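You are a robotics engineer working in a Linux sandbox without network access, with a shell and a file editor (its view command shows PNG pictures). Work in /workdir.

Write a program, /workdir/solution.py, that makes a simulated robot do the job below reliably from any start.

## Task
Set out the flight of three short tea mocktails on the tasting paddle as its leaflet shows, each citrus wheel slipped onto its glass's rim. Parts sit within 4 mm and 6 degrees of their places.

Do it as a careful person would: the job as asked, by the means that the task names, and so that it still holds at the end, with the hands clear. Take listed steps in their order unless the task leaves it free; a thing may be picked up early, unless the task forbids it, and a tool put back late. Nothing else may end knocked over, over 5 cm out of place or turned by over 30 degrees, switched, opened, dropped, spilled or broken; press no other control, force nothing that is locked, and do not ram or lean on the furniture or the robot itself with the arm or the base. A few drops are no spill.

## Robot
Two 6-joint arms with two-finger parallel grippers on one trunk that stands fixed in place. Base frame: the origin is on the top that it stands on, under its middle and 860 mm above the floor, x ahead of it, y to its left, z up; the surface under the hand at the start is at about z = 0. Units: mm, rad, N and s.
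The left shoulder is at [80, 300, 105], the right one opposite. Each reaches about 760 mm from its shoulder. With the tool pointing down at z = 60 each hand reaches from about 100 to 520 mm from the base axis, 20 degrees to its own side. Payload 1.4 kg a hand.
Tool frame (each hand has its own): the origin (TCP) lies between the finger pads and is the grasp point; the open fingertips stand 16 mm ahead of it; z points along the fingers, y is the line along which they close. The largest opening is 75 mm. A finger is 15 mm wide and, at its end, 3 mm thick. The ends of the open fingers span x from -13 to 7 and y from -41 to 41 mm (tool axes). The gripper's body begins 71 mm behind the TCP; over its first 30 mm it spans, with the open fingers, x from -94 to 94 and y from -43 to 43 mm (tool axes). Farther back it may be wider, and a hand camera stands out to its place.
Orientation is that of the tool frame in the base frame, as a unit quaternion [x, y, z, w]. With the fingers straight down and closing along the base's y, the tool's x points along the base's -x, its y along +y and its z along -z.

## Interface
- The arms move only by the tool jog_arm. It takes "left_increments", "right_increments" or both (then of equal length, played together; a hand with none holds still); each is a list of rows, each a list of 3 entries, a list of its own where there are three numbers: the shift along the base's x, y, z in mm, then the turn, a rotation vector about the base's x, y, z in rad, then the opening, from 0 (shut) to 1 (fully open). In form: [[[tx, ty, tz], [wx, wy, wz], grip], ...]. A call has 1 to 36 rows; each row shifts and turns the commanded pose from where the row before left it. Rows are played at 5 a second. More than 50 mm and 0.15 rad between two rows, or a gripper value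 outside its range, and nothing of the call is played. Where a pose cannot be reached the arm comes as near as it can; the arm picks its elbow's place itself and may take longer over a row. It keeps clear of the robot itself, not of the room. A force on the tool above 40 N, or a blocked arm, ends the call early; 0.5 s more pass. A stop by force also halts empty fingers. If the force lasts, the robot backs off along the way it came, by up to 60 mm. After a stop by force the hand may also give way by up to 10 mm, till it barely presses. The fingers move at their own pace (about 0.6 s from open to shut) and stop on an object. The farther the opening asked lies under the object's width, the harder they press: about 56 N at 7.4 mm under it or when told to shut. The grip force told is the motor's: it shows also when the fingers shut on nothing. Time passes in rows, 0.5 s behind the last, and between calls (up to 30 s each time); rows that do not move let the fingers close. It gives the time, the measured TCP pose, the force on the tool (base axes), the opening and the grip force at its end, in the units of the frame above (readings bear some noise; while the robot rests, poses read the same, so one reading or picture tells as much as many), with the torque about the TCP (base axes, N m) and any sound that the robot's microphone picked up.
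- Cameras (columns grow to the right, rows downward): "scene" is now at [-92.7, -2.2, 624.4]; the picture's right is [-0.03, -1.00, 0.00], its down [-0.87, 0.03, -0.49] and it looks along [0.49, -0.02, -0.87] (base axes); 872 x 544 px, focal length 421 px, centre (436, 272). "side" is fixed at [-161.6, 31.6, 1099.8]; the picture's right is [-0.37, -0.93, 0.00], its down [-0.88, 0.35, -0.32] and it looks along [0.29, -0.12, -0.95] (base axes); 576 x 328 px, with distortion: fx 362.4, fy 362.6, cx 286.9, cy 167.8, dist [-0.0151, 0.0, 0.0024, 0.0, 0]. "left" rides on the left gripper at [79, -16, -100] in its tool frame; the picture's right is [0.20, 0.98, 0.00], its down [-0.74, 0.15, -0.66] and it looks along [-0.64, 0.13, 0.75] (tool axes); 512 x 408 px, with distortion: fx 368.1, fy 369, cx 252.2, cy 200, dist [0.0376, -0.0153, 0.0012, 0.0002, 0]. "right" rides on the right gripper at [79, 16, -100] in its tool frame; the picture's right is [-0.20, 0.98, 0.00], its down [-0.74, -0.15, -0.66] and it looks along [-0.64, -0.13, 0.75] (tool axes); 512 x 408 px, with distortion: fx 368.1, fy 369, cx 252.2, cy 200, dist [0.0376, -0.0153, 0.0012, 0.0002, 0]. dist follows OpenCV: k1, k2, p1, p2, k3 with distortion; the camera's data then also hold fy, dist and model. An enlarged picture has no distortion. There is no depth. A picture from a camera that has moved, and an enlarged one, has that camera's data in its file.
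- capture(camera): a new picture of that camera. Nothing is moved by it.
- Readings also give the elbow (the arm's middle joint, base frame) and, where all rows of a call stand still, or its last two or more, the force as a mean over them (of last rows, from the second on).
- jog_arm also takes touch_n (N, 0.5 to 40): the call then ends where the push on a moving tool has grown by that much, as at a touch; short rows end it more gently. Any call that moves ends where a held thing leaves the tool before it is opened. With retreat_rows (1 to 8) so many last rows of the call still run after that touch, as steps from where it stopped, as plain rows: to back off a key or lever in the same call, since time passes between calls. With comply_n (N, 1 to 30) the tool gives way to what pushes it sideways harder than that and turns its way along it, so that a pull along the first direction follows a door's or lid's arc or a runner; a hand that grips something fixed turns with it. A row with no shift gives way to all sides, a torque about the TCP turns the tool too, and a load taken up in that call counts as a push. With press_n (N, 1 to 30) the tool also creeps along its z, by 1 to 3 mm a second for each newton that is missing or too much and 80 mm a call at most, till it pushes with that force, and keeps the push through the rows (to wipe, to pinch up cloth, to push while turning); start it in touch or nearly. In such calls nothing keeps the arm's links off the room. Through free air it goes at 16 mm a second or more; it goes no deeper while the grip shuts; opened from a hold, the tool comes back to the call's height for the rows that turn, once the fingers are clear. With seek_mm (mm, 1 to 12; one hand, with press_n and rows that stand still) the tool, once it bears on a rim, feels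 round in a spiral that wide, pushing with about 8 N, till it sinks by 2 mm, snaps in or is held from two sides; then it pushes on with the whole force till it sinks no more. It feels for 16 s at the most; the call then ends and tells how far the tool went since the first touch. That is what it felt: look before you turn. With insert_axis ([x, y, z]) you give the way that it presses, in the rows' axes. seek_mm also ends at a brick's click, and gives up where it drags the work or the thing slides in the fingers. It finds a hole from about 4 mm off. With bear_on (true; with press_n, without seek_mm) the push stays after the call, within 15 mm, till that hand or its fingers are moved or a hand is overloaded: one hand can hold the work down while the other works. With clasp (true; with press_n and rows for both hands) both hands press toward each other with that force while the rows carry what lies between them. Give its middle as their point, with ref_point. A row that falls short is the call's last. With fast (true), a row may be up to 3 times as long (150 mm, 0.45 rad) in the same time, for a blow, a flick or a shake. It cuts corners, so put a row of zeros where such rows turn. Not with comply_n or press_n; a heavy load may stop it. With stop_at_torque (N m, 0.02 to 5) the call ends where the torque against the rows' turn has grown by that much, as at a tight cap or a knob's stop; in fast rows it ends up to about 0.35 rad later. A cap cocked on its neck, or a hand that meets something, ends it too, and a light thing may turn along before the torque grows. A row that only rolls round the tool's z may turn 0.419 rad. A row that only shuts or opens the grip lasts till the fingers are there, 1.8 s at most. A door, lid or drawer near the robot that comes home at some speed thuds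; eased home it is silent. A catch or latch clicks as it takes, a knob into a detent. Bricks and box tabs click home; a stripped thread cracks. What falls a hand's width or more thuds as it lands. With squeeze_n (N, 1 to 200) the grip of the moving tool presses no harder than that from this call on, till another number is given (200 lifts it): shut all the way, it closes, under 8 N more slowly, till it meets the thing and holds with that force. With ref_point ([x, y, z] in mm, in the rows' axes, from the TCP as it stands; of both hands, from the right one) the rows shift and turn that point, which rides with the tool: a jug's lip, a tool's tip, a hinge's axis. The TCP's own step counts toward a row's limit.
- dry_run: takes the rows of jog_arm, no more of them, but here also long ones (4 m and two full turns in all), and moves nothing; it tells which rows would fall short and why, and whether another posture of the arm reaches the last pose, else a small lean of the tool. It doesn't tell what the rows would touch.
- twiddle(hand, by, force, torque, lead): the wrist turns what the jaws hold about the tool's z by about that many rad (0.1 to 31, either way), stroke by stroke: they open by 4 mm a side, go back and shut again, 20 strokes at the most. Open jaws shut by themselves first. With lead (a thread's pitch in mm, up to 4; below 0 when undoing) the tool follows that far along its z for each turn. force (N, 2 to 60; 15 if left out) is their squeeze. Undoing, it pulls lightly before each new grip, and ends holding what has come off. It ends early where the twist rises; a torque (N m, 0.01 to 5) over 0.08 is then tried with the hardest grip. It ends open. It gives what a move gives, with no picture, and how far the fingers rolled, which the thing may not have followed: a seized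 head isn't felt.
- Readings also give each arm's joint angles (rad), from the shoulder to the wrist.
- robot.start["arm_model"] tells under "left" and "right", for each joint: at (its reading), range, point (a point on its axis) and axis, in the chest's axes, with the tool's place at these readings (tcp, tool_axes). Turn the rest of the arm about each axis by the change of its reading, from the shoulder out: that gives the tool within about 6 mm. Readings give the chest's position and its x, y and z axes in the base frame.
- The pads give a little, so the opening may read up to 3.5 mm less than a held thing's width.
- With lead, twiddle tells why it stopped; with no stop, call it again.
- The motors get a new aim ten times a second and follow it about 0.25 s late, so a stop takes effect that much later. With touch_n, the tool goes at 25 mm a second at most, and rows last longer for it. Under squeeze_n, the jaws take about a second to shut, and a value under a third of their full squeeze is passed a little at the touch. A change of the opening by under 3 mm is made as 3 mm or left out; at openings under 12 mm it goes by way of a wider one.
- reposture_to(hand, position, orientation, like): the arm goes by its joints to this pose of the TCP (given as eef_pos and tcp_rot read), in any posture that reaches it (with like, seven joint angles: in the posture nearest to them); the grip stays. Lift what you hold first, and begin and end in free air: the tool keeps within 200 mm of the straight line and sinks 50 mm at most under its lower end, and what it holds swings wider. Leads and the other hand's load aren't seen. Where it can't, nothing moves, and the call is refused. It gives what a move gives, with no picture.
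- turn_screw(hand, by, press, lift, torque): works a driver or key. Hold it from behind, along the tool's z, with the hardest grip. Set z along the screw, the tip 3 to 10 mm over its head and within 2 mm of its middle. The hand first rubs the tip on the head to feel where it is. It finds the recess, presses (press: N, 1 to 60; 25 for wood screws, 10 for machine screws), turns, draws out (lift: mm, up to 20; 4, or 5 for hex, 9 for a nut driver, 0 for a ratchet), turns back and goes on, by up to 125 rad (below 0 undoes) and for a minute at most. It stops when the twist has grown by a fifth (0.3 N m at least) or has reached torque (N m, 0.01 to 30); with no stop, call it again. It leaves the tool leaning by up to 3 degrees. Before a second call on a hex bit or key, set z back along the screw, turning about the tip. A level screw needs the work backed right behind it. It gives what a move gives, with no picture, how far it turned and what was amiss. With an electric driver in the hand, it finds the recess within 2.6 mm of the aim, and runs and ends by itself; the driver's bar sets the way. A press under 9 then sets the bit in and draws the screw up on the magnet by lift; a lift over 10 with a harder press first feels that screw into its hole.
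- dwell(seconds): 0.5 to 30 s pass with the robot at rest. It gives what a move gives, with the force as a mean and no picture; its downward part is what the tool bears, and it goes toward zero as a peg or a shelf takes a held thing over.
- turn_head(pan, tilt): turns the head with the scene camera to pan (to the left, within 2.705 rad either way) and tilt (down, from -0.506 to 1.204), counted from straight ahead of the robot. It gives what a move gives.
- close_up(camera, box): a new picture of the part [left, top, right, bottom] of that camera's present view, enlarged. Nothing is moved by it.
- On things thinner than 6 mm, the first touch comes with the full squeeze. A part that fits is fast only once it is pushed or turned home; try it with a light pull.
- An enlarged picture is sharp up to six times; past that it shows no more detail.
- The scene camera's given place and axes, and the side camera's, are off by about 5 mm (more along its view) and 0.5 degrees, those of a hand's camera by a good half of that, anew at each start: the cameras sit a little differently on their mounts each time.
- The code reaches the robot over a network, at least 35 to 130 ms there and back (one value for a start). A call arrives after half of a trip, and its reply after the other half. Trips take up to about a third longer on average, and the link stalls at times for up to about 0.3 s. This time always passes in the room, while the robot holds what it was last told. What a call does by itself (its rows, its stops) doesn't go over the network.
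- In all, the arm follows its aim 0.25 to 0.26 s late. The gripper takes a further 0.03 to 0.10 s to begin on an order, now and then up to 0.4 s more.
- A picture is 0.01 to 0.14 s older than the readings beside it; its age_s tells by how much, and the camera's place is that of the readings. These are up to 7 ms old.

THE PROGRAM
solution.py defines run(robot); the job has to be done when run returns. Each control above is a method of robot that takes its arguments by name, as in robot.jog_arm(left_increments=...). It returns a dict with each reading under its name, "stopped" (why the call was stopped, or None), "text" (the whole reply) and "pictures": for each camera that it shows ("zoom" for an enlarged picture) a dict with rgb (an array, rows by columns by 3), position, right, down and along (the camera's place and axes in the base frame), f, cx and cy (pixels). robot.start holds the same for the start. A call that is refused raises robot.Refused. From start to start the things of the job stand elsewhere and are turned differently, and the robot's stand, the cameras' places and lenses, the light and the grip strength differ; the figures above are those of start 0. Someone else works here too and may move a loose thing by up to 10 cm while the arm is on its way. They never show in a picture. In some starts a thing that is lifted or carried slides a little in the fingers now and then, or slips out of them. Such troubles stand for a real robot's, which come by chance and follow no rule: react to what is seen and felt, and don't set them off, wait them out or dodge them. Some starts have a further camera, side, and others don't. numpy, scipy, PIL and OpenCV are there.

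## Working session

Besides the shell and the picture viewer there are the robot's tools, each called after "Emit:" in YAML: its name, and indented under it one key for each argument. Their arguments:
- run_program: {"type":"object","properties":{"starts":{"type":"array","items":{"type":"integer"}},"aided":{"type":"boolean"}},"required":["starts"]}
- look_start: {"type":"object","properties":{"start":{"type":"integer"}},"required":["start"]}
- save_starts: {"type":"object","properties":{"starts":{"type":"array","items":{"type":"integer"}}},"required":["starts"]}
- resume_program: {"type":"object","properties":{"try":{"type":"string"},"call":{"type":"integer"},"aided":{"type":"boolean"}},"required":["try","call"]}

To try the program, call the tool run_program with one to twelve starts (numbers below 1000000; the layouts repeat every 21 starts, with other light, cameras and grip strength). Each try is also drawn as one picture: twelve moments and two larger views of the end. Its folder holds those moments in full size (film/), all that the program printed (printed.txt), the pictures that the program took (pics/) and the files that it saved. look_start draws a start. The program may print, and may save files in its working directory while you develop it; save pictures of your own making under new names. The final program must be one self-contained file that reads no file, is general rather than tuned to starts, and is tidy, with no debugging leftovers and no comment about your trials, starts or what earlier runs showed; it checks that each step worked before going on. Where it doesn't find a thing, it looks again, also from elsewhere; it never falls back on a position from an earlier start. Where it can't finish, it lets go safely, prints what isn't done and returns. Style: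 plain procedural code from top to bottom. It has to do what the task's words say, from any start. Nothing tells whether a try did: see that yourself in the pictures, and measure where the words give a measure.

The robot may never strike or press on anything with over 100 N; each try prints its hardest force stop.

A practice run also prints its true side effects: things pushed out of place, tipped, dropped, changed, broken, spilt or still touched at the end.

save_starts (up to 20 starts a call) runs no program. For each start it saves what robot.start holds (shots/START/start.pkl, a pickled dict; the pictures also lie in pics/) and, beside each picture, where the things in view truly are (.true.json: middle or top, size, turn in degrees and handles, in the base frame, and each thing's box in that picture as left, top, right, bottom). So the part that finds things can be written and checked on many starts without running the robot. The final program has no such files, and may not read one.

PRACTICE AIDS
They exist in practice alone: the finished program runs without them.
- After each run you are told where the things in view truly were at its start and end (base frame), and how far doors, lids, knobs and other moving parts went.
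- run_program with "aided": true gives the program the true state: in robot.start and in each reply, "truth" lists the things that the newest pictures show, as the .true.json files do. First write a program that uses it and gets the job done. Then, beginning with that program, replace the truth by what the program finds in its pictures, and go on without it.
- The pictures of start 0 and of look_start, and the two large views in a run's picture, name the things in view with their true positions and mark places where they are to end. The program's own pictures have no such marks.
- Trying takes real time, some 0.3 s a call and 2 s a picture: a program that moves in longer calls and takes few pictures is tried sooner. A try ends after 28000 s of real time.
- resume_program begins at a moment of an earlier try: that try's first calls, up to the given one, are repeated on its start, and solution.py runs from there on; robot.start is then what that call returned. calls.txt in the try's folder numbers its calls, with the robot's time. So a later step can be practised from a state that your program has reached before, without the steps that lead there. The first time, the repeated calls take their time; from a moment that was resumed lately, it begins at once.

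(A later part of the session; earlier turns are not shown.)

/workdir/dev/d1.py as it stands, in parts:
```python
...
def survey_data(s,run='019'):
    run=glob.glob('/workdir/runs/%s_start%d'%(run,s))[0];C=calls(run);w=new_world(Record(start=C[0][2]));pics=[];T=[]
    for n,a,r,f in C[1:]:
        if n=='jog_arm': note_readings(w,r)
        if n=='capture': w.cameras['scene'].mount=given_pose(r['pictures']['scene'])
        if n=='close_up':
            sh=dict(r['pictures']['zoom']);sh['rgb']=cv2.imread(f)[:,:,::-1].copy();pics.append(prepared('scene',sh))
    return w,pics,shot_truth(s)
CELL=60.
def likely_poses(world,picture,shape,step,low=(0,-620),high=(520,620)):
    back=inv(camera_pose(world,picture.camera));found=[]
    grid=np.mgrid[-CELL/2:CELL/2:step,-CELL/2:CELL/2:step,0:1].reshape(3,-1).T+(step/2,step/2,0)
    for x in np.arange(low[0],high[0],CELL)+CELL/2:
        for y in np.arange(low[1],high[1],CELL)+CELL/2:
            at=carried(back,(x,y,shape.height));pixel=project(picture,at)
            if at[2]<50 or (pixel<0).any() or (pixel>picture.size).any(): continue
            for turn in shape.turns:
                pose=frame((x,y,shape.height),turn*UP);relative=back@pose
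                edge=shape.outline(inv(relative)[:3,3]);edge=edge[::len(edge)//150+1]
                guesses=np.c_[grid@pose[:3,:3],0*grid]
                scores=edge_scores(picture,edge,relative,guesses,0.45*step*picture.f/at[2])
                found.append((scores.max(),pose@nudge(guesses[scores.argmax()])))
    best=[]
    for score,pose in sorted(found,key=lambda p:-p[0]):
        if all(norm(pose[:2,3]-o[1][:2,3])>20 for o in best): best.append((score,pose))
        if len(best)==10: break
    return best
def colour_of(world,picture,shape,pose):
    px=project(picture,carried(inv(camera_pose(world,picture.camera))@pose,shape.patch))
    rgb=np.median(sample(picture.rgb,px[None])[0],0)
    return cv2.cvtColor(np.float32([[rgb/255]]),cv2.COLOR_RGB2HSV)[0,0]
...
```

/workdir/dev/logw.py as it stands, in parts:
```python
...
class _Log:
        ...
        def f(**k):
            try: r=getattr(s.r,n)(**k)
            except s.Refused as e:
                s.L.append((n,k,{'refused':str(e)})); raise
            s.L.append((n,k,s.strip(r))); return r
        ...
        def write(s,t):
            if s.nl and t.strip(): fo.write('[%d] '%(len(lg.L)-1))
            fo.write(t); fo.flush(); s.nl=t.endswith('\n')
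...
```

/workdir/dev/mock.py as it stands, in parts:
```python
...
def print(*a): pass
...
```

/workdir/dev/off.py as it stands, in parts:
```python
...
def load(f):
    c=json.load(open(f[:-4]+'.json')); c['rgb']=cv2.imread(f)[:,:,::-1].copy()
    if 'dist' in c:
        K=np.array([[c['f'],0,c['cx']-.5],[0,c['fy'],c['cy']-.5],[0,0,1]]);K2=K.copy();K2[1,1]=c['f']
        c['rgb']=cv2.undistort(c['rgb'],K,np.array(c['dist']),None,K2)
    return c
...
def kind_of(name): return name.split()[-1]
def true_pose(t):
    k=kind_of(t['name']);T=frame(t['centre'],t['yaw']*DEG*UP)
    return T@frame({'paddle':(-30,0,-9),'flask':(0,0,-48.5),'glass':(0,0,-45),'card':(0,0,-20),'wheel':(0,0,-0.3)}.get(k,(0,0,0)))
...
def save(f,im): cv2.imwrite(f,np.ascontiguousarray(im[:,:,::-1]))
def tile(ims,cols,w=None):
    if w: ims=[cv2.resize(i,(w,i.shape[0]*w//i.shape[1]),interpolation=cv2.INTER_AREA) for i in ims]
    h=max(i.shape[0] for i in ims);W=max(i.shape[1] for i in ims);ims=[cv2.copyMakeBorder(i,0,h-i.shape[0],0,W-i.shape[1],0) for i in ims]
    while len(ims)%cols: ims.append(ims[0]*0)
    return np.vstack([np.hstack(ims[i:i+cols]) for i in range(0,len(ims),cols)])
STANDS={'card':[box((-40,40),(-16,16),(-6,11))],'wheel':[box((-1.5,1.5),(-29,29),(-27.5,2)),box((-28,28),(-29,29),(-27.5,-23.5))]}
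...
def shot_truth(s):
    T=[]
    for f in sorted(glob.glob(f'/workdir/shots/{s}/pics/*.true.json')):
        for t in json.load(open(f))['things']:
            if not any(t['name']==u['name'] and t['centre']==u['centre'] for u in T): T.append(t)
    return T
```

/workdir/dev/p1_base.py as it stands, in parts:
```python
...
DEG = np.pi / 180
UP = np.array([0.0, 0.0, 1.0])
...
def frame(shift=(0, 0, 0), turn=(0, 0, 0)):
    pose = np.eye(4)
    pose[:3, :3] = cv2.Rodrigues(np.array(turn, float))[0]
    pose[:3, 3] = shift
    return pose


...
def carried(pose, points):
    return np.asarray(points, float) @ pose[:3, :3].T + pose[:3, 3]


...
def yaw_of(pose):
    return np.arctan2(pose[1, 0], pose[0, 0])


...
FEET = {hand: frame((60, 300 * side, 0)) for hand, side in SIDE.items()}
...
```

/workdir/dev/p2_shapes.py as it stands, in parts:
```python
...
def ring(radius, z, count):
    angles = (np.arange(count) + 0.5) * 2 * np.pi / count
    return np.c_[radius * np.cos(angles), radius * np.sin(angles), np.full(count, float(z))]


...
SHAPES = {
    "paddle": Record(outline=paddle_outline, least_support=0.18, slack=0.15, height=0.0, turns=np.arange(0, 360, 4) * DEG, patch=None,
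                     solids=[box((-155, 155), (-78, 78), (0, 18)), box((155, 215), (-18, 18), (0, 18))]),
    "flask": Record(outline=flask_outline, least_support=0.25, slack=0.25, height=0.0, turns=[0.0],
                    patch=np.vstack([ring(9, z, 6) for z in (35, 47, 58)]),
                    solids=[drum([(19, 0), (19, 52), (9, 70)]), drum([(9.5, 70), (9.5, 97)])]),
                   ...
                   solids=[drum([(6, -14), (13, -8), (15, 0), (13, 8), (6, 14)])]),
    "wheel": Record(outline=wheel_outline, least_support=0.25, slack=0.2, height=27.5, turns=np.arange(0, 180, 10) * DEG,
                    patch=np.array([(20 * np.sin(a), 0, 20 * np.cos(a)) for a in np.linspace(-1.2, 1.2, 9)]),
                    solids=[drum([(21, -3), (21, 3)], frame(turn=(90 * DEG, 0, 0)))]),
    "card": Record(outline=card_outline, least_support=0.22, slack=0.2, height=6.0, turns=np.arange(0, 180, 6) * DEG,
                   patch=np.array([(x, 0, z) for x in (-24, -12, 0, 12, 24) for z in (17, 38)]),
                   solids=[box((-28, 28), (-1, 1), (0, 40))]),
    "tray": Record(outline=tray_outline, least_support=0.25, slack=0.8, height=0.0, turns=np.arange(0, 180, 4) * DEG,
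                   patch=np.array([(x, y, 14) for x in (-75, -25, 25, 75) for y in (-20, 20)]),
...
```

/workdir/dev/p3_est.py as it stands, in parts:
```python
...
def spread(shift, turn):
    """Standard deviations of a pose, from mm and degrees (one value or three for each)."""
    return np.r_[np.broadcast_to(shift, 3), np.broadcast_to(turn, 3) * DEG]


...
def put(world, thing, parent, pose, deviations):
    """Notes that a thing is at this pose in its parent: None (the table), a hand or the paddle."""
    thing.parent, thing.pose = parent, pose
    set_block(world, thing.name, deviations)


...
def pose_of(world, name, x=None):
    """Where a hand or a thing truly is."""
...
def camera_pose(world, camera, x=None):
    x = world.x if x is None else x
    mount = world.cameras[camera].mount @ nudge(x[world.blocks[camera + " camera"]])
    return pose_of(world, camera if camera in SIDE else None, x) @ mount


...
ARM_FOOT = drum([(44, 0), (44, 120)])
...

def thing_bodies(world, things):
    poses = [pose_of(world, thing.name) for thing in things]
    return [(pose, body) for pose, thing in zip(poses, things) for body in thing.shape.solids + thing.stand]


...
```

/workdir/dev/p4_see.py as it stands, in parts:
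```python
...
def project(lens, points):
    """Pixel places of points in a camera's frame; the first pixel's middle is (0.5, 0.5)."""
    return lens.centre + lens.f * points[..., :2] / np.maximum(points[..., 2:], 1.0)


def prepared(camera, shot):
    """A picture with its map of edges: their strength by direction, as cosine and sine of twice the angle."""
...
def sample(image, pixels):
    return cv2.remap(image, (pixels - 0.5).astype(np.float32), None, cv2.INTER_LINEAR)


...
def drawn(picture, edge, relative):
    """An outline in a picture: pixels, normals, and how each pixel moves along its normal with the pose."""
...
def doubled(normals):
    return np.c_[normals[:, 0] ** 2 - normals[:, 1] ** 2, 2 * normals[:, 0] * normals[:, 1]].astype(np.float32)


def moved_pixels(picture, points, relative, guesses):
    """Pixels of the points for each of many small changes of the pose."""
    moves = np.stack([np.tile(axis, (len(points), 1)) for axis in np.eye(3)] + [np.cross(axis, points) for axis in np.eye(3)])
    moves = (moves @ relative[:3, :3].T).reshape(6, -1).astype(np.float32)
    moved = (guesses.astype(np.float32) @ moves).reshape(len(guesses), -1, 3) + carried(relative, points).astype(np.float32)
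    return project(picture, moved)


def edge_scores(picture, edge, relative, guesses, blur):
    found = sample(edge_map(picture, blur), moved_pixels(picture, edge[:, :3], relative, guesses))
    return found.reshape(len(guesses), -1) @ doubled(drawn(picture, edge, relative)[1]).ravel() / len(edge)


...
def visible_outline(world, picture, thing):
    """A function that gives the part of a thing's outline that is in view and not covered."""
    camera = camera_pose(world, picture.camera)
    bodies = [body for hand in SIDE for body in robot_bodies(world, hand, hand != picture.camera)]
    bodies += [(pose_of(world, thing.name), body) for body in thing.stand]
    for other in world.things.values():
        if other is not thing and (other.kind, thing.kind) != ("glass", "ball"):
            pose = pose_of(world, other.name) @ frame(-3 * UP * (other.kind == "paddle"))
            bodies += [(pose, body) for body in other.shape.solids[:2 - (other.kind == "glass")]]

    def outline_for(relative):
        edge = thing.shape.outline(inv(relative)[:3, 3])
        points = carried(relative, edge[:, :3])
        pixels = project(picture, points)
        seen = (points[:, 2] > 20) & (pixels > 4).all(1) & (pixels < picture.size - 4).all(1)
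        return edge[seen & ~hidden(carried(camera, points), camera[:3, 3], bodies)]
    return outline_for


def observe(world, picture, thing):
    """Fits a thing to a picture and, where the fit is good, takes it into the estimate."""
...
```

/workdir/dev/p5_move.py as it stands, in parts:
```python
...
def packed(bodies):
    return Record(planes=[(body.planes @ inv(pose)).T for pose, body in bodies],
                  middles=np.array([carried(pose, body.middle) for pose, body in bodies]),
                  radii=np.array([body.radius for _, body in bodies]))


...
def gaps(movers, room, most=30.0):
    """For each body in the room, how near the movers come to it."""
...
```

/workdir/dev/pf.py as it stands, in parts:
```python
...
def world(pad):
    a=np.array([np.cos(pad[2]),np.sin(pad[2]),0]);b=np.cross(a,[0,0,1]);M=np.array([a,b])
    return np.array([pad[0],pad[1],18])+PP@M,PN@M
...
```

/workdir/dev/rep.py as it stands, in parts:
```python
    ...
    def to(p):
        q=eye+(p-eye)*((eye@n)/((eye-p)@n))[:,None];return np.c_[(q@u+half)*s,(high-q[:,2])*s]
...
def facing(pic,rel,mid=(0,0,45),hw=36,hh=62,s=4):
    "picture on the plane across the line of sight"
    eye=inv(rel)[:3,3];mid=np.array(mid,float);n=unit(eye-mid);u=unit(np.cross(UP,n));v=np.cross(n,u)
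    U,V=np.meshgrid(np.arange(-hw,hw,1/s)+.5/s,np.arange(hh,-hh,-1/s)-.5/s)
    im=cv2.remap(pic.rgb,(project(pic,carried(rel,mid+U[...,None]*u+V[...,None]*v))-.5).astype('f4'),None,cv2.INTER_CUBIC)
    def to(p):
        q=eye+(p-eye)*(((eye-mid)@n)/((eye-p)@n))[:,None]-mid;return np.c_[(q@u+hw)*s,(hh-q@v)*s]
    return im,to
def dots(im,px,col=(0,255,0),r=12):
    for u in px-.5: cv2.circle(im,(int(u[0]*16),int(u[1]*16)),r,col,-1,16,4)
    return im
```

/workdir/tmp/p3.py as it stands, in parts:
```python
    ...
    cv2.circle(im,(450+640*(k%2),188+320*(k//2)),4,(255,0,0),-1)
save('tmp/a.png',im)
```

```bash
cd /workdir; kill -- -$(cat /tmp/bash_jobs.1000/719cfee7e2f0/pid); python3 - <<'EOF'
s=open('dev/d1.py').read()
a=s.index('CELL=60.');b=s.index('def colour_of')
s=s[:a]+'''def likely_poses(world,picture,shape,step,low=(0,-620),high=(520,620)):
    back=inv(camera_pose(world,picture.camera));found=[]
    places=np.mgrid[low[0]:high[0]:step,low[1]:high[1]:step,shape.height:shape.height+1].reshape(3,-1).T
    pixels=project(picture,carried(back,places))
    places=places[(pixels>0).all(1)&(pixels<picture.size).all(1)]
    cells=np.unique(places[:,:2]//(40*step)@(1,100),return_inverse=True)[1]
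    scores=np.zeros((len(places),len(shape.turns)))
    for cell in np.unique(cells):
        middle=places[cells==cell].mean(0)
        for k,turn in enumerate(shape.turns):
            pose=frame(middle,turn*UP);relative=back@pose
            edge=shape.outline(inv(relative)[:3,3]);edge=edge[::len(edge)//100+1]
            shifts=carried(inv(pose),places[cells==cell])
            scores[cells==cell,k]=edge_scores(picture,edge,relative,np.c_[shifts,0*shifts],0.45*step*picture.f/relative[2,3])
    best=scores.max(1)
    for _ in range(8):
        k=best.argmax();found.append((best[k],frame(places[k],shape.turns[scores[k].argmax()]*UP)))
        best[norm(places-places[k],axis=1)<7*step]=0
    return found
'''+s[b:]
open('dev/d1.py','w').write(s)
s=open('dev/p2_shapes.py').read().replace('np.arange(0, 180, 6) * DEG','np.arange(0, 180, 10) * DEG').replace('np.arange(0, 360, 4) * DEG','np.arange(0, 360, 5) * DEG').replace('np.arange(0, 180, 4) * DEG','np.arange(0, 180, 6) * DEG')
open('dev/p2_shapes.py','w').write(s)
EOF
export OMP_NUM_THREADS=1 OPENBLAS_NUM_THREADS=1; (timeout 570 python3 dev/d1.py tmp/c1.pkl 0 1 2 3 4 5 > tmp/l1 2>&1 & timeout 570 python3 dev/d1.py tmp/c2.pkl 6 7 8 9 10 11 >tmp/l2 2>&1; wait); cut -c1-400 tmp/l1; tail -c 300 tmp/l2
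```

```text
0 paddle 28.0s; 0 flask 3.4s; 0 glass 3.8s; 0 ball 1.9s; 0 wheel 13.4s; 0 card 17.3s; 0 tray 7.6s; 1 paddle 26.7s; 1 flask 3.9s; 1 glass 3.7s; 1 ball 1.7s; 1 wheel 13.6s; 1 card 19.9s; 1 tray 6.8s; 2 paddle 26.7s; 2 flask 4.1s; 2 glass 4.3s; 2 ball 2.0s; 2 wheel 15.3s; 2 card 17.7s; 2 tray 5.5s; 3 paddle 24.6s; 3 flask 3.6s; 3 glass 3.8s; 3 ball 1.9s; 3 wheel 13.1s; 3 card 17.5s; 3 tray 5.3s; 4 pa
.5s; 9 flask 3.0s; 9 glass 3.6s; 9 ball 2.1s; 9 wheel 12.6s; 9 card 18.3s; 9 tray 6.7s; 10 paddle 26.1s; 10 flask 3.0s; 10 glass 3.9s; 10 ball 1.8s; 10 wheel 12.1s; 10 card 18.5s; 10 tray 7.5s; 11 paddle 30.7s; 11 flask 2.9s; 11 glass 3.8s; 11 ball 1.6s; 11 wheel 13.9s; 11 card 19.7s; 11 tray 6.9s; 
```

```bash
cd /workdir; cat > dev/d2.py <<'EOF'
exec(open('/workdir/dev/off.py').read())
O=pickle.load(open('tmp/c1.pkl','rb'))+pickle.load(open('tmp/c2.pkl','rb'))
for kind in SHAPES:
    print('==',kind);tr=[];fa=[]
    for s in range(12):
        o=[c for c in O if c['s']==s and c['kind']==kind]
        if not o: continue
        if kind=='tray':
            o.sort(key=lambda c:-c['support']*min(1,c['share']/.7));print(s,[(round(c['support'],2),round(c['score'],2),c['pose'][:2,3].astype(int).tolist(),round(float(c['hsv'][2]),2)) for c in o[:3]]);continue
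        for t in shot_truth(s):
            if kind_of(t['name'])!=kind: continue
            m=[c for c in o if norm(c['pose'][:2,3]-true_pose(t)[:2,3])<15]
            if not m: print('missed',s,t['name'],t['centre']);continue
            c=max(m,key=lambda c:c['support']*min(1,c['share']/.6));tr.append((c['support'],c['score'],c['share'],c['d'],s,t['name'].split()[0],c['hsv'],(yaw_of(c['pose'])/DEG-t['yaw']+90)%180-90))
        fa+=[c for c in o if c['d']>(25 if kind!='paddle' else 15) and c['share']>.5]
    if kind=='tray': continue
    tr.sort(key=lambda t:t[0]);print('true low',[(round(t[0],2),round(t[1],2),round(t[2],1),t[4]) for t in tr[:6]],'median',np.median([t[:2] for t in tr],0),'maxd %.1f'%max(t[3] for t in tr),'yaw %.1f'%max(abs(t[7]) for t in tr))
    fa.sort(key=lambda c:-c['support']);print('false high',[(round(c['support'],2),round(c['score'],2),c['s'],c['pose'][:2,3].astype(int).tolist(),None if c['hsv'] is None else np.round(c['hsv'].astype(float),1).tolist()) for c in fa[:7]])
    if tr[0][6] is not None:
        for n in sorted({t[5] for t in tr}):
            h=np.array([t[6] for t in tr if t[5]==n]);h[:,0]=(h[:,0]+60)%360-60;print('  ',n,h.min(0),h.max(0))
EOF
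python3 dev/d2.py | sed 's/np.float[0-9]*//g'
```

```text
== paddle
true low [((0.27), (0.68), 0.8, 8), ((0.28), (0.77), 0.9, 0), ((0.29), (0.57), 0.7, 3), ((0.3), (0.6), 0.6, 11), ((0.31), (0.8), 1.0, 5), ((0.35), (0.55), 0.6, 9)] median [0.35 0.76] maxd 9.4 yaw 0.8
false high [((0.38), (0.66), 6, [317, -93], None), ((0.37), (0.64), 6, [336, 104], None), ((0.3), (0.55), 5, [264, -30], None), ((0.29), (0.54), 9, [282, 15], None), ((0.28), (0.5), 0, [341, 120], None), ((0.27), (0.56), 10, [304, -178], None), ((0.27), (0.61), 1, [332, -200], None)]
== flask
true low [((0.3), (0.43), 1.0, 8), ((0.36), (0.74), 0.7, 1), ((0.37), (0.93), 1.0, 6), ((0.37), (0.84), 1.0, 5), ((0.38), (0.86), 1.0, 0), ((0.38), (0.78), 1.0, 3)] median [0.42 0.81] maxd 14.5 yaw 87.4
false high [((0.36), (0.41), 5, [-5, 30], [35.5, 0.2, 0.3]), ((0.33), (0.42), 3, [3, -14], [227.6, 0.2, 0.4]), ((0.33), (0.41), 6, [115, -13], [16.0, 0.4, 0.5]), ((0.33), (0.34), 9, [-3, -14], [300.0, 0.1, 0.4]), ((0.32), (0.33), 1, [1, -15], [237.2, 0.1, 0.6]), ((0.32), (0.32), 0, [-2, -17], [312.0, 0.0, 0.5]), ((0.31), (0.46), 3, [-6, 21], [221.7, 0.2, 0.2])]
   green [65.52  0.3   0.23] [78.03  0.74  0.73]
   red [3.78 0.13 0.41] [10.19  0.93  0.77]
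   yellow [0. 0. 0.] [44.07  0.9   0.81]
== glass
true low [((0.32), (0.66), 1.0, 4), ((0.34), (0.8), 1.0, 4), ((0.36), (0.68), 1.0, 11), ((0.38), (0.85), 1.0, 6), ((0.39), (0.65), 1.0, 3), ((0.39), (0.61), 0.9, 4)] median [0.46 0.77] maxd 14.5 yaw 89.7
false high [((0.3), (0.33), 2, [372, 286], None), ((0.28), (0.33), 6, [45, 251], None), ((0.28), (0.36), 1, [43, 253], None), ((0.27), (0.3), 9, [41, 257], None), ((0.26), (0.23), 2, [362, -104], None), ((0.26), (0.32), 1, [44, 254], None), ((0.25), (0.41), 2, [275, -239], None)]
== ball
missed 6 ice ball [92.0, 415.0, 15.0]
true low [((0.42), (0.99), 1.0, 6), ((0.43), (1.04), 1.0, 8), ((0.44), (0.95), 1.0, 0), ((0.49), (1.03), 1.0, 8), ((0.51), (0.72), 1.0, 9), ((0.53), (0.93), 1.0, 1)] median [0.68 0.97] maxd 13.0 yaw 82.9
false high [((0.72), (0.59), 11, [364, 111], [21.1, 0.3, 0.4]), ((0.6), (0.62), 9, [316, -95], [15.7, 0.3, 0.5]), ((0.6), (0.6), 10, [352, -84], [21.7, 0.3, 0.5]), ((0.57), (0.59), 2, [342, 119], [16.4, 0.2, 0.4]), ((0.56), (0.64), 6, [383, 104], [16.1, 0.3, 0.4]), ((0.53), (0.58), 2, [276, 118], [17.3, 0.3, 0.6]), ((0.5), (0.61), 6, [298, -98], [18.3, 0.3, 0.6])]
   ice [-30.     0.03   0.57] [215.     0.14   0.95]
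== wheel
missed 1 lime wheel [299.0, -398.0, 27.0]
true low [((0.34), (0.73), 0.9, 9), ((0.36), (0.87), 0.9, 7), ((0.36), (0.73), 0.9, 10), ((0.38), (0.78), 0.9, 8), ((0.38), (0.77), 0.9, 11), ((0.39), (0.87), 0.9, 5)] median [0.43 0.77] maxd 13.4 yaw 3.6
false high [((0.6), (0.85), 4, [269, -151], [31.0, 0.2, 0.7]), ((0.58), (0.83), 4, [330, -175], [27.3, 0.2, 0.7]), ((0.58), (0.99), 4, [269, -151], [30.0, 0.2, 0.7]), ((0.57), (1.05), 4, [299, -163], [29.1, 0.2, 0.7]), ((0.56), (0.86), 4, [306, -166], [30.0, 0.2, 0.7]), ((0.54), (0.86), 4, [336, -178], [26.0, 0.2, 0.6]), ((0.43), (0.61), 11, [384, -306], [53.6, 0.6, 0.3])]
   lemon [46.5   0.72  0.55] [54.77  0.86  0.97]
   lime [76.15  0.58  0.35] [93.42  0.73  0.61]
   orange [24.46  0.75  0.53] [32.37  0.87  0.93]
== card
missed 1 red name card [462.0, -79.0, 26.0]
missed 1 green name card [461.0, -3.0, 26.0]
missed 2 yellow name card [437.0, -112.0, 26.0]
missed 4 yellow name card [451.0, 75.0, 26.0]
missed 5 red name card [438.0, 31.0, 26.0]
missed 7 red name card [452.0, 104.0, 26.0]
missed 8 yellow name card [454.0, -239.0, 26.0]
missed 8 green name card [458.0, -87.0, 26.0]
missed 9 red name card [431.0, -23.0, 26.0]
missed 10 green name card [429.0, -34.0, 26.0]
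true low [((0.35), (0.63), 0.7, 5), ((0.36), (0.62), 0.8, 3), ((0.4), (0.74), 0.6, 0), ((0.4), (0.63), 0.6, 10), ((0.41), (0.78), 0.7, 6), ((0.42), (0.7), 0.7, 1)] median [0.45 0.7 ] maxd 14.5 yaw 5.9
false high [((0.7), (0.83), 3, [0, 3], [233.7, 0.2, 0.2]), ((0.7), (0.66), 1, [-2, 4], [233.8, 0.2, 0.5]), ((0.62), (0.8), 4, [309, -61], [22.1, 0.3, 0.6]), ((0.59), (0.59), 10, [-5, 8], [11.1, 0.1, 0.4]), ((0.58), (0.64), 5, [-3, 11], [0.0, 0.0, 0.4]), ((0.57), (0.76), 7, [292, -114], [20.3, 0.4, 0.6]), ((0.57), (0.84), 4, [308, -61], [23.1, 0.3, 0.6])]
   green [87.12  0.39  0.22] [117.55   0.64   0.47]
   red [0.62 0.71 0.32] [4.11 0.9  0.59]
   yellow [35.73  0.74  0.48] [46.07  0.93  0.7 ]
== tray
0 [((0.77), (0.98), [226, 298], 0.27), ((0.76), (0.94), [226, 298], 0.28), ((0.54), (0.54), [225, 339], 0.27)]
1 [((0.58), (0.66), [293, -387], 0.49), ((0.57), (0.61), [293, -387], 0.46), ((0.49), (1.14), [223, 186], 0.41)]
2 [((0.55), (0.64), [433, -59], 0.31), ((0.49), (0.68), [433, -58], 0.37), ((0.47), (1.06), [218, 294], 0.3)]
3 [((0.48), (0.66), [441, -74], 0.36), ((0.47), (0.73), [452, -127], 0.4), ((0.47), (0.93), [224, 187], 0.27)]
4 [((0.57), (0.74), [505, 105], 0.38), ((0.56), (0.61), [321, -619], 0.44), ((0.59), (0.75), [222, 392], 0.31)]
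5 [((0.56), (0.94), [229, 342], 0.3), ((0.51), (0.69), [484, 18], 0.36), ((0.49), (1.07), [230, 340], 0.29)]
6 [((0.51), (1.13), [222, 331], 0.35), ((0.49), (1.16), [222, 329], 0.33), ((0.43), (0.72), [227, 371], 0.34)]
7 [((0.79), (1.14), [228, 338], 0.29), ((0.79), (1.02), [228, 342], 0.29), ((0.69), (0.67), [228, 379], 0.29)]
8 [((0.82), (1.08), [232, 197], 0.22), ((0.8), (1.05), [232, 197], 0.23), ((0.57), (0.65), [232, 236], 0.23)]
9 [((0.59), (0.69), [424, -64], 0.37), ((0.5), (0.71), [423, -7], 0.4), ((0.5), (0.71), [423, -8], 0.38)]
10 [((0.49), (1.0), [225, 193], 0.34), ((0.48), (0.62), [359, -148], 0.69), ((0.47), (0.98), [224, 195], 0.34)]
11 [((0.73), (1.09), [222, 399], 0.33), ((0.78), (0.66), [221, 398], 0.33), ((0.48), (0.5), [222, 345], 0.34)]
```

```bash
cd /workdir; cat > dev/p6_find.py <<'EOF'
# ---------------------------------------------------------------- finding things

# Least and most hue (degrees), saturation and brightness.
COLOURS = {"red": ((-25, 0.4, 0.1), (14, 1, 1)), "orange": ((19, 0.5, 0.3), (39, 1, 1)),
           "yellow": ((31, 0.5, 0.2), (58, 1, 1)), "lemon": ((41, 0.45, 0.2), (64, 1, 1)),
           "green": ((60, 0.25, 0.1), (160, 1, 1)), "lime": ((67, 0.3, 0.1), (160, 1, 1)),
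           "white": ((-60, 0, 0.4), (300, 0.24, 1)), "black": ((-60, 0, 0), (300, 0.45, 0.42))}
TABLE_LOW, TABLE_HIGH = (0, -620), (540, 620)


def colour_mask(picture, colour):
    hsv = cv2.cvtColor(cv2.blur(picture.rgb.astype(np.float32) / 255, (3, 3)), cv2.COLOR_RGB2HSV)
    hsv[..., 0] = (hsv[..., 0] + 60) % 360 - 60
    return cv2.inRange(hsv, *np.array(COLOURS[colour], float)).astype(np.float32) / 255


def likely_poses(world, picture, thing):
    """The few poses on the table at which a picture best shows a thing's outline and colour."""
    shape, back = thing.shape, inv(camera_pose(world, picture.camera))
    step = 6.0 if thing.kind in ("paddle", "tray") else 3.0
    places = np.mgrid[TABLE_LOW[0]:TABLE_HIGH[0]:step, TABLE_LOW[1]:TABLE_HIGH[1]:step, 0:1].reshape(3, -1).T + shape.height * UP
    pixels = project(picture, carried(back, places))
    places = places[(pixels > 0).all(1) & (pixels < picture.size).all(1)]
    mask = thing.colour and colour_mask(picture, thing.colour)
    cells, scores = places[:, :2] // (40 * step) @ (1, 100), np.zeros((len(places), len(shape.turns)))
    for cell in np.unique(cells):
        inside = np.flatnonzero(cells == cell)
        for k, turn in enumerate(shape.turns):
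            pose = frame(places[inside].mean(0), turn * UP)
            relative, shifts = back @ pose, np.pad(carried(inv(pose), places[inside]), ((0, 0), (0, 3)))
            tint = np.ones(len(inside))
            if thing.colour:
                tint = sample(mask, moved_pixels(picture, shape.patch, relative, shifts)).mean(1)
            if tint.max() > 0.4:
                edge = shape.outline(inv(relative)[:3, 3])
                scores[inside[tint > 0.4], k] = np.sqrt(tint[tint > 0.4]) * edge_scores(
                    picture, edge[::len(edge) // 100 + 1], relative, shifts[tint > 0.4], 0.45 * step * picture.f / relative[2, 3])
    best, found = scores.max(1), []
    while len(found) < 6 and best.max(initial=0) > 0.35:
        index = best.argmax()
        found.append((best[index], frame(places[index], shape.turns[scores[index].argmax()] * UP)))
        best[norm(places - places[index], axis=1) < 5 * step] = 0
    return found


def find(world, pictures, thing):
    """Searches pictures for a thing whose place isn't known, and notes it where it is found."""
    taken = packed(thing_bodies(world, known_things(world)) + world.fixtures[:3] + [(foot, ARM_FOOT) for foot in FEET.values()])
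    found = [(score, pose, picture) for picture in pictures for score, pose in likely_poses(world, picture, thing)]
    for score, pose, picture in sorted(found, key=lambda entry: -entry[0]):
        if score > thing.shape.least_score and gaps([(pose, body) for body in thing.shape.solids], taken).min() > -5:
            put(world, thing, None, pose, spread((4, 4, 0.02), (0.01, 0.01, 4)))
            if observe(world, picture, thing):
                return
    thing.lost = True
EOF
python3 - <<'EOF'
import re
s=open('/workdir/dev/p3_est.py').read()
s=s.replace('''    thing.parent, thing.pose = parent, pose
''','''    thing.parent, thing.pose, thing.lost = parent, pose, False
''')
s=s.replace('''def thing_bodies(''','''def known_things(world):
    """The things whose places are known: not lost, and not on something that is lost."""
    def lost(name):
        return name in world.things and (world.things[name].lost or lost(world.things[name].parent))
    return [thing for thing in world.things.values() if not lost(thing.name)]


def thing_bodies(''')
open('/workdir/dev/p3_est.py','w').write(s)
s=open('/workdir/dev/p4_see.py').read()
s=s.replace("for other in world.things.values():","for other in known_things(world):")
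open('/workdir/dev/p4_see.py','w').write(s)
s=open('/workdir/dev/p2_shapes.py').read()
s=s.replace("least_support=","least_score=0.4, least_support=")
open('/workdir/dev/p2_shapes.py','w').write(s)
EOF
cat > dev/d3.py <<'EOF'
exec(open('/workdir/dev/d1.py').read().split('def likely_poses')[0])
PARTS=[('paddle',[None]),('tray',['black']),('flask',['red','yellow','green']),('ball',['white']*3),('wheel',['orange','lemon','lime']),('card',['red','yellow','green']),('glass',[None]*3)]
_lp=likely_poses;CAND=[]
def likely_poses(*a):
    r=_lp(*a);CAND.extend(r);return r
for s in map(int,sys.argv[1:]):
    w,pics,T=survey_data(s);t0=time.time();out=[]
    whole=prepared('scene',load(glob.glob('/workdir/runs/019_start%d/pics/006_scene.png'%s)[0]))
    for kind,cols in PARTS:
        for k,c in enumerate(cols):
            th=Record(name='paddle' if kind=='paddle' else f'{kind} {k}',kind=kind,colour=c,shape=SHAPES[kind],stand=list(STANDS.get(kind,[])),lost=True,parent=None);w.things[th.name]=th
            CAND.clear();find(w,[whole] if kind=='paddle' else pics[3:],th)
            tt=[t for t in T if kind_of(t['name'])==kind and (kind not in('flask','wheel','card') or t['name'].startswith(c))]
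            if kind=='tray':
                out.append('tray %s %s'%(None if th.lost else pose_of(w,th.name)[:2,3].astype(int),np.array(sorted([c[0] for c in CAND])[::-1][:3])));continue
            D=lambda P:min(norm(P[:2,3]-true_pose(t)[:2,3]) for t in tt)
            fs=max([c[0] for c in CAND if D(c[1])>25]+[0])
            if th.lost: out.append('%s LOST/%.2f'%(kind[0],fs));continue
            P=pose_of(w,th.name);ts=max(c[0] for c in CAND if norm(c[1][:2,3]-th.pose[:2,3])<1)
            out.append('%s%.0f:%.0f/%.0f'%(kind[0],D(P),100*ts,100*fs))
    print(s,' '.join(out),'%.0fs'%(time.time()-t0),flush=True)
EOF
export OMP_NUM_THREADS=1 OPENBLAS_NUM_THREADS=1; (timeout 570 python3 dev/d3.py 0 1 2 3 4 5 > tmp/l1 2>&1 & timeout 570 python3 dev/d3.py 6 7 8 9 10 11 >tmp/l2 2>&1; wait); cat tmp/l1 tmp/l2
```

```text
0 p2:68/63 tray [222 293] [1.32 1.06 0.7 ] f3:89/0 f3:78/0 f2:85/0 b1:103/73 b3:96/73 b1:97/73 w2:72/65 w2:74/51 w2:73/56 c1:65/35 c2:70/50 c2:62/45 g2:77/38 g2:77/38 g2:78/38 46s
1 p1:75/60 tray [223 190] [1.56 1.52 1.08] f3:64/0 f3:63/0 f4:88/0 b1:106/97 b2:94/97 b1:87/97 w208:66/66 w3:72/46 w3:61/52 c2:67/67 c1:70/56 c1:67/46 g1:90/48 g1:90/48 g1:90/48 42s
2 p7:71/56 tray [222 298] [1.2  1.12 0.71] f8:82/0 f10:75/46 f8:75/0 b7:100/74 b7:101/74 b7:96/74 w10:83/63 w9:73/44 w9:81/44 c9:71/46 c7:69/52 c8:65/43 g6:89/42 g6:89/42 g6:89/42 41s
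3 p3:77/56 tray [222 191] [1.17 0.96 0.91] f3:75/0 f5:79/0 f3:83/0 b2:103/58 b3:97/58 b2:80/57 w4:78/68 w3:83/65 w4:82/60 c3:57/46 c4:72/49 c3:66/51 g2:75/39 g2:76/40 g2:77/40 47s
4 p3:78/60 tray [222 389] [1.15 1.14 0.64] f3:87/0 f3:85/0 f4:82/0 b3:109/58 b3:102/58 b4:98/58 w4:82/90 w4:92/57 w5:90/52 c4:69/38 c4:68/49 c5:73/39 g4:79/50 g4:82/50 g4:83/50 45s
5 p6:71/48 tray [233 345] [1.12 1.07 0.64] f8:72/0 f7:85/0 f8:82/0 b9:108/60 b8:103/59 b8:101/59 w7:77/66 w7:89/50 w7:71/50 c8:60/39 c7:67/50 c8:64/40 g8:83/41 g8:84/41 g8:84/41 44s
6 p12:78/68 tray [222 333] [1.52 1.18 0.84] f10:92/0 f14:82/0 f14:86/0 b5:122/69 b10:102/70 b89:48/69 w79:69/80 w13:77/44 w13:70/40 c12:70/43 c14:76/49 c11:71/39 g7:92/49 g7:93/49 g7:93/49 44s
7 p5:81/62 tray [224 336] [1.37 1.08 0.78] f8:85/0 f10:86/39 f9:80/41 b4:126/66 b4:117/65 b5:101/65 w9:93/69 w8:89/49 w8:93/54 c8:68/0 c7:72/45 c7:70/48 g7:79/44 g7:80/44 g7:80/44 44s
8 p9:71/53 tray [234 192] [1.56 1.46 1.14] f5:88/0 f4:86/0 f6:86/0 b6:105/72 b5:103/72 b11:96/71 w6:74/70 w4:73/46 w5:75/47 c8:75/52 c8:77/63 c9:65/50 g12:82/44 g13:82/43 g13:83/44 47s
9 p6:67/50 tray [222 192] [1.45 1.17 1.12] f10:78/0 f12:83/46 f11:91/0 b2:103/65 b7:96/66 b4:73/66 w11:76/69 w10:69/50 w11:73/49 c7:61/60 c8:73/50 c6:68/42 g3:82/44 g3:84/43 g4:85/44 44s
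10 p1:83/59 tray [227 196] [1.35 1.34 1.15] f2:80/0 f3:75/0 f0:88/0 b2:103/58 b3:96/57 b3:95/57 w2:71/80 w2:70/42 w1:67/0 c0:69/51 c1:71/47 c1:62/0 g3:85/49 g3:86/49 g3:86/49 46s
11 p1:66/51 tray [223 394] [1.31 1.02 0.72] f2:43/38 f3:83/0 f1:82/0 b2:96/72 b4:88/72 b1:87/72 w1:70/76 w2:82/48 w1:73/62 c0:63/63 c1:67/0 c1:70/41 g3:74/41 g2:75/41 g2:75/41 44s
```

```bash
cd /workdir; cat > dev/d4.py <<'EOF'
exec(open('/workdir/dev/d1.py').read().split('def likely_poses')[0])
ims=[]
for s,kind,c in [(1,'wheel','orange'),(4,'wheel','orange'),(6,'wheel','orange'),(10,'wheel','orange'),(11,'wheel','orange'),(1,'ball','white'),(11,'flask','red'),(1,'card','red'),(11,'card','red')]:
    w,pics,T=survey_data(s)
    th=Record(name='x',kind=kind,colour=c,shape=SHAPES[kind],stand=[],lost=True,parent=None)
    F=sorted([(sc,P,p) for p in pics[3:] for sc,P in likely_poses(w,p,th)],key=lambda e:-e[0])
    tt=[t for t in T if kind_of(t['name'])==kind and (kind=='ball' or t['name'].startswith(c))]
    D=lambda P:min(norm(P[:2,3]-true_pose(t)[:2,3]) for t in tt)
    for sc,P,p in [f for f in F if D(f[1])<25][:1]+[f for f in F if D(f[1])>25][:1]:
        rel=inv(camera_pose(w,'scene'))@P;im,to=facing(p,rel,(0,0,{'flask':45,'card':20}.get(kind,0)),50,50,3) if 'facing' in globals() else (None,None)
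        dots(im,to(th.shape.outline(inv(rel)[:3,3])[:,:3]));cv2.putText(im,'%d %.2f'%(s,sc),(3,15),0,.6,(255,255,255),2);ims.append(im)
save('tmp/a.png',tile(ims,6))
EOF
sed -i "1a exec(open('/workdir/dev/rep.py').read()[open('/workdir/dev/rep.py').read().index('def facing'):])" dev/d4.py; OMP_NUM_THREADS=1 python3 dev/d4.py
```

```text
(no output)
```

View /workdir/tmp/a.png

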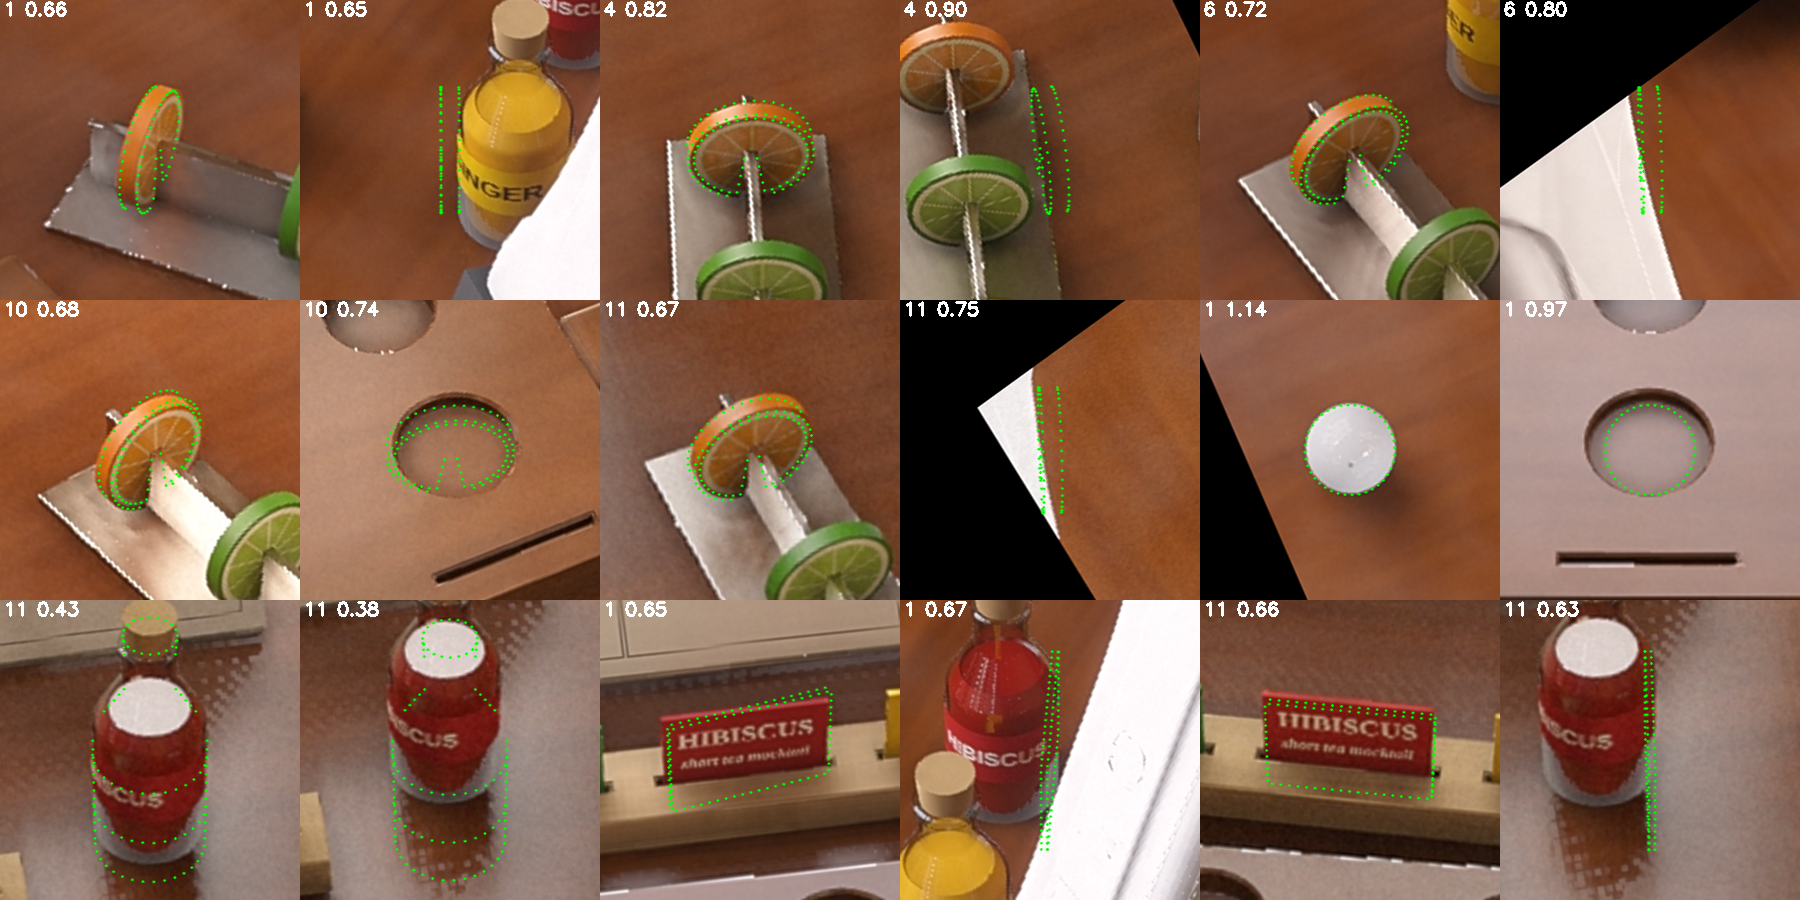

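```bash
cd /workdir; python3 - <<'EOF'
s=open('/workdir/dev/p6_find.py').read()
s=s.replace('''                edge = shape.outline(inv(relative)[:3, 3])
                scores[inside[tint > 0.4], k] = np.sqrt(tint[tint > 0.4]) * edge_scores(
                    picture, edge[::len(edge) // 100 + 1], relative, shifts[tint > 0.4], 0.45 * step * picture.f / relative[2, 3])
''','''                edge = shape.outline(inv(relative)[:3, 3])
                edge = edge[::len(edge) // 100 + 1]
                roundness = 1 - np.square(doubled(drawn(picture, edge, relative)[1]).mean(0)).sum()
                scores[inside[tint > 0.4], k] = np.sqrt(abs(roundness) * tint[tint > 0.4]) * edge_scores(
                    picture, edge, relative, shifts[tint > 0.4], 0.45 * step * picture.f / relative[2, 3])
''')
open('/workdir/dev/p6_find.py','w').write(s)
s=open('/workdir/dev/p2_shapes.py').read()
s=s.replace("ring(9, z, 6) for z in (35, 47, 58)","ring(11, z, 6) for z in (16, 28, 40)")
open('/workdir/dev/p2_shapes.py','w').write(s)
s=open('/workdir/dev/d3.py').read()
s=s.replace("[whole] if kind=='paddle' else pics[3:]","pics[1:2] if kind=='paddle' else pics[:3]").replace("CAND.extend(r)","tk=packed(thing_bodies(w,known_things(w))+w.fixtures[:3]);CAND.extend([c for c in r if gaps([(c[1],b) for b in a[2].shape.solids],tk).min()>-5])")
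open('/workdir/dev/d3.py','w').write(s)
EOF
export OMP_NUM_THREADS=1 OPENBLAS_NUM_THREADS=1; (timeout 570 python3 dev/d3.py 0 1 2 3 4 5 > tmp/l1 2>&1 & timeout 570 python3 dev/d3.py 6 7 8 9 10 11 >tmp/l2 2>&1; wait); cat tmp/l1 tmp/l2
```

```text
0 p1:75/67 tray [222 292] [0.9  0.88 0.48] f4:80/0 f5:75/0 f4:77/0 b2:104/73 b1:97/74 b3:88/74 w3:69/46 w4:57/0 w3:59/0 c1:63/0 c2:69/40 c1:63/0 g3:73/0 g3:73/0 g3:73/0 38s
1 p5:83/61 tray [221 192] [0.88 0.67 0.43] f4:57/0 f4:49/0 f6:74/0 b4:109/76 b5:89/77 b5:81/76 w5:47/47 w4:50/40 w4:43/39 c6:68/0 c5:70/47 c4:66/0 g4:87/44 g4:88/44 g4:88/45 41s
2 p11:78/61 tray [216 298] [0.95 0.93 0.54] f13:78/0 f17:65/43 f15:73/0 b11:107/68 b11:105/68 b11:82/69 w17:74/55 w16:58/37 w16:54/0 c16:63/37 c16:66/0 c15:59/0 g11:78/44 g11:79/43 g11:79/43 37s
3 p3:80/55 tray [222 194] [0.81 0.78 0.47] f6:65/0 f8:68/0 f6:78/0 b5:105/54 b3:102/55 b3:79/54 w7:74/45 w6:64/0 w6:72/40 c3:62/0 c3:65/0 c2:57/0 g3:73/37 g3:73/37 g3:73/37 40s
4 p3:87/70 tray [222 388] [0.95 0.54 0.52] f3:81/0 f3:80/0 f4:83/0 b3:106/58 b3:97/59 b4:95/58 w5:73/50 w5:79/46 w5:78/0 c6:70/0 c6:68/36 c6:62/0 g5:76/49 g5:76/49 g5:76/49 37s
5 p7:76/52 tray [233 346] [0.87 0.73 0.48] f6:73/0 f5:78/0 f7:77/0 b9:108/59 b8:104/59 b8:95/58 w6:67/60 w6:66/0 w6:56/0 c6:61/0 c8:68/0 c8:64/0 g8:84/38 g8:84/39 g8:84/39 43s
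6 p11:90/77 tray [222 333] [0.95 0.93 0.5 ] f10:84/0 f15:77/42 f14:88/0 b5:108/68 b10:95/68 b93:68/68 w14:65/62 w13:61/39 w13:65/0 c15:72/0 c15:70/0 c14:66/0 g7:89/36 g7:90/36 g9:90/36 41s
7 p5:93/72 tray [227 339] [0.86 0.76 0.48] f6:74/0 f8:82/0 f6:69/0 b5:109/64 b2:108/63 b0:105/64 w6:80/55 w6:74/35 w6:75/0 c4:62/0 c5:69/0 c5:64/0 g5:75/44 g5:75/44 g5:75/44 42s
8 p5:81/65 tray [228 191] [0.97 0.95 0.5 ] f3:86/0 f4:79/0 f5:82/0 b2:107/72 b3:103/72 b6:98/72 w5:66/57 w3:59/42 w3:66/38 c4:63/0 c5:63/0 c6:66/0 g7:78/38 g7:79/38 g7:79/37 38s
9 p6:73/55 tray [222 191] [0.93 0.91 0.48] f10:70/0 f12:68/37 f10:88/0 b3:106/66 b6:103/66 b4:76/65 w10:68/50 w10:63/37 w10:64/0 c7:60/0 c6:66/0 c5:61/0 g3:77/41 g3:77/41 g3:78/41 44s
10 p1:90/67 tray [227 194] [0.87 0.85 0.51] f3:74/0 f5:70/0 f2:78/0 b3:108/52 b3:98/51 b3:90/51 w3:66/44 w4:58/0 w3:57/0 c1:64/36 c2:65/0 c2:69/0 g5:75/36 g5:75/36 g4:75/36 42s
11 p5:74/59 tray [220 391] [0.79 0.44 0.41] f4:51/0 f2:89/0 f3:71/0 b4:90/76 b5:75/76 b6:76/77 w4:62/44 w3:61/0 w4:59/0 c5:72/0 c5:64/0 c6:66/0 g4:71/36 g4:71/36 g4:71/36 41s
```

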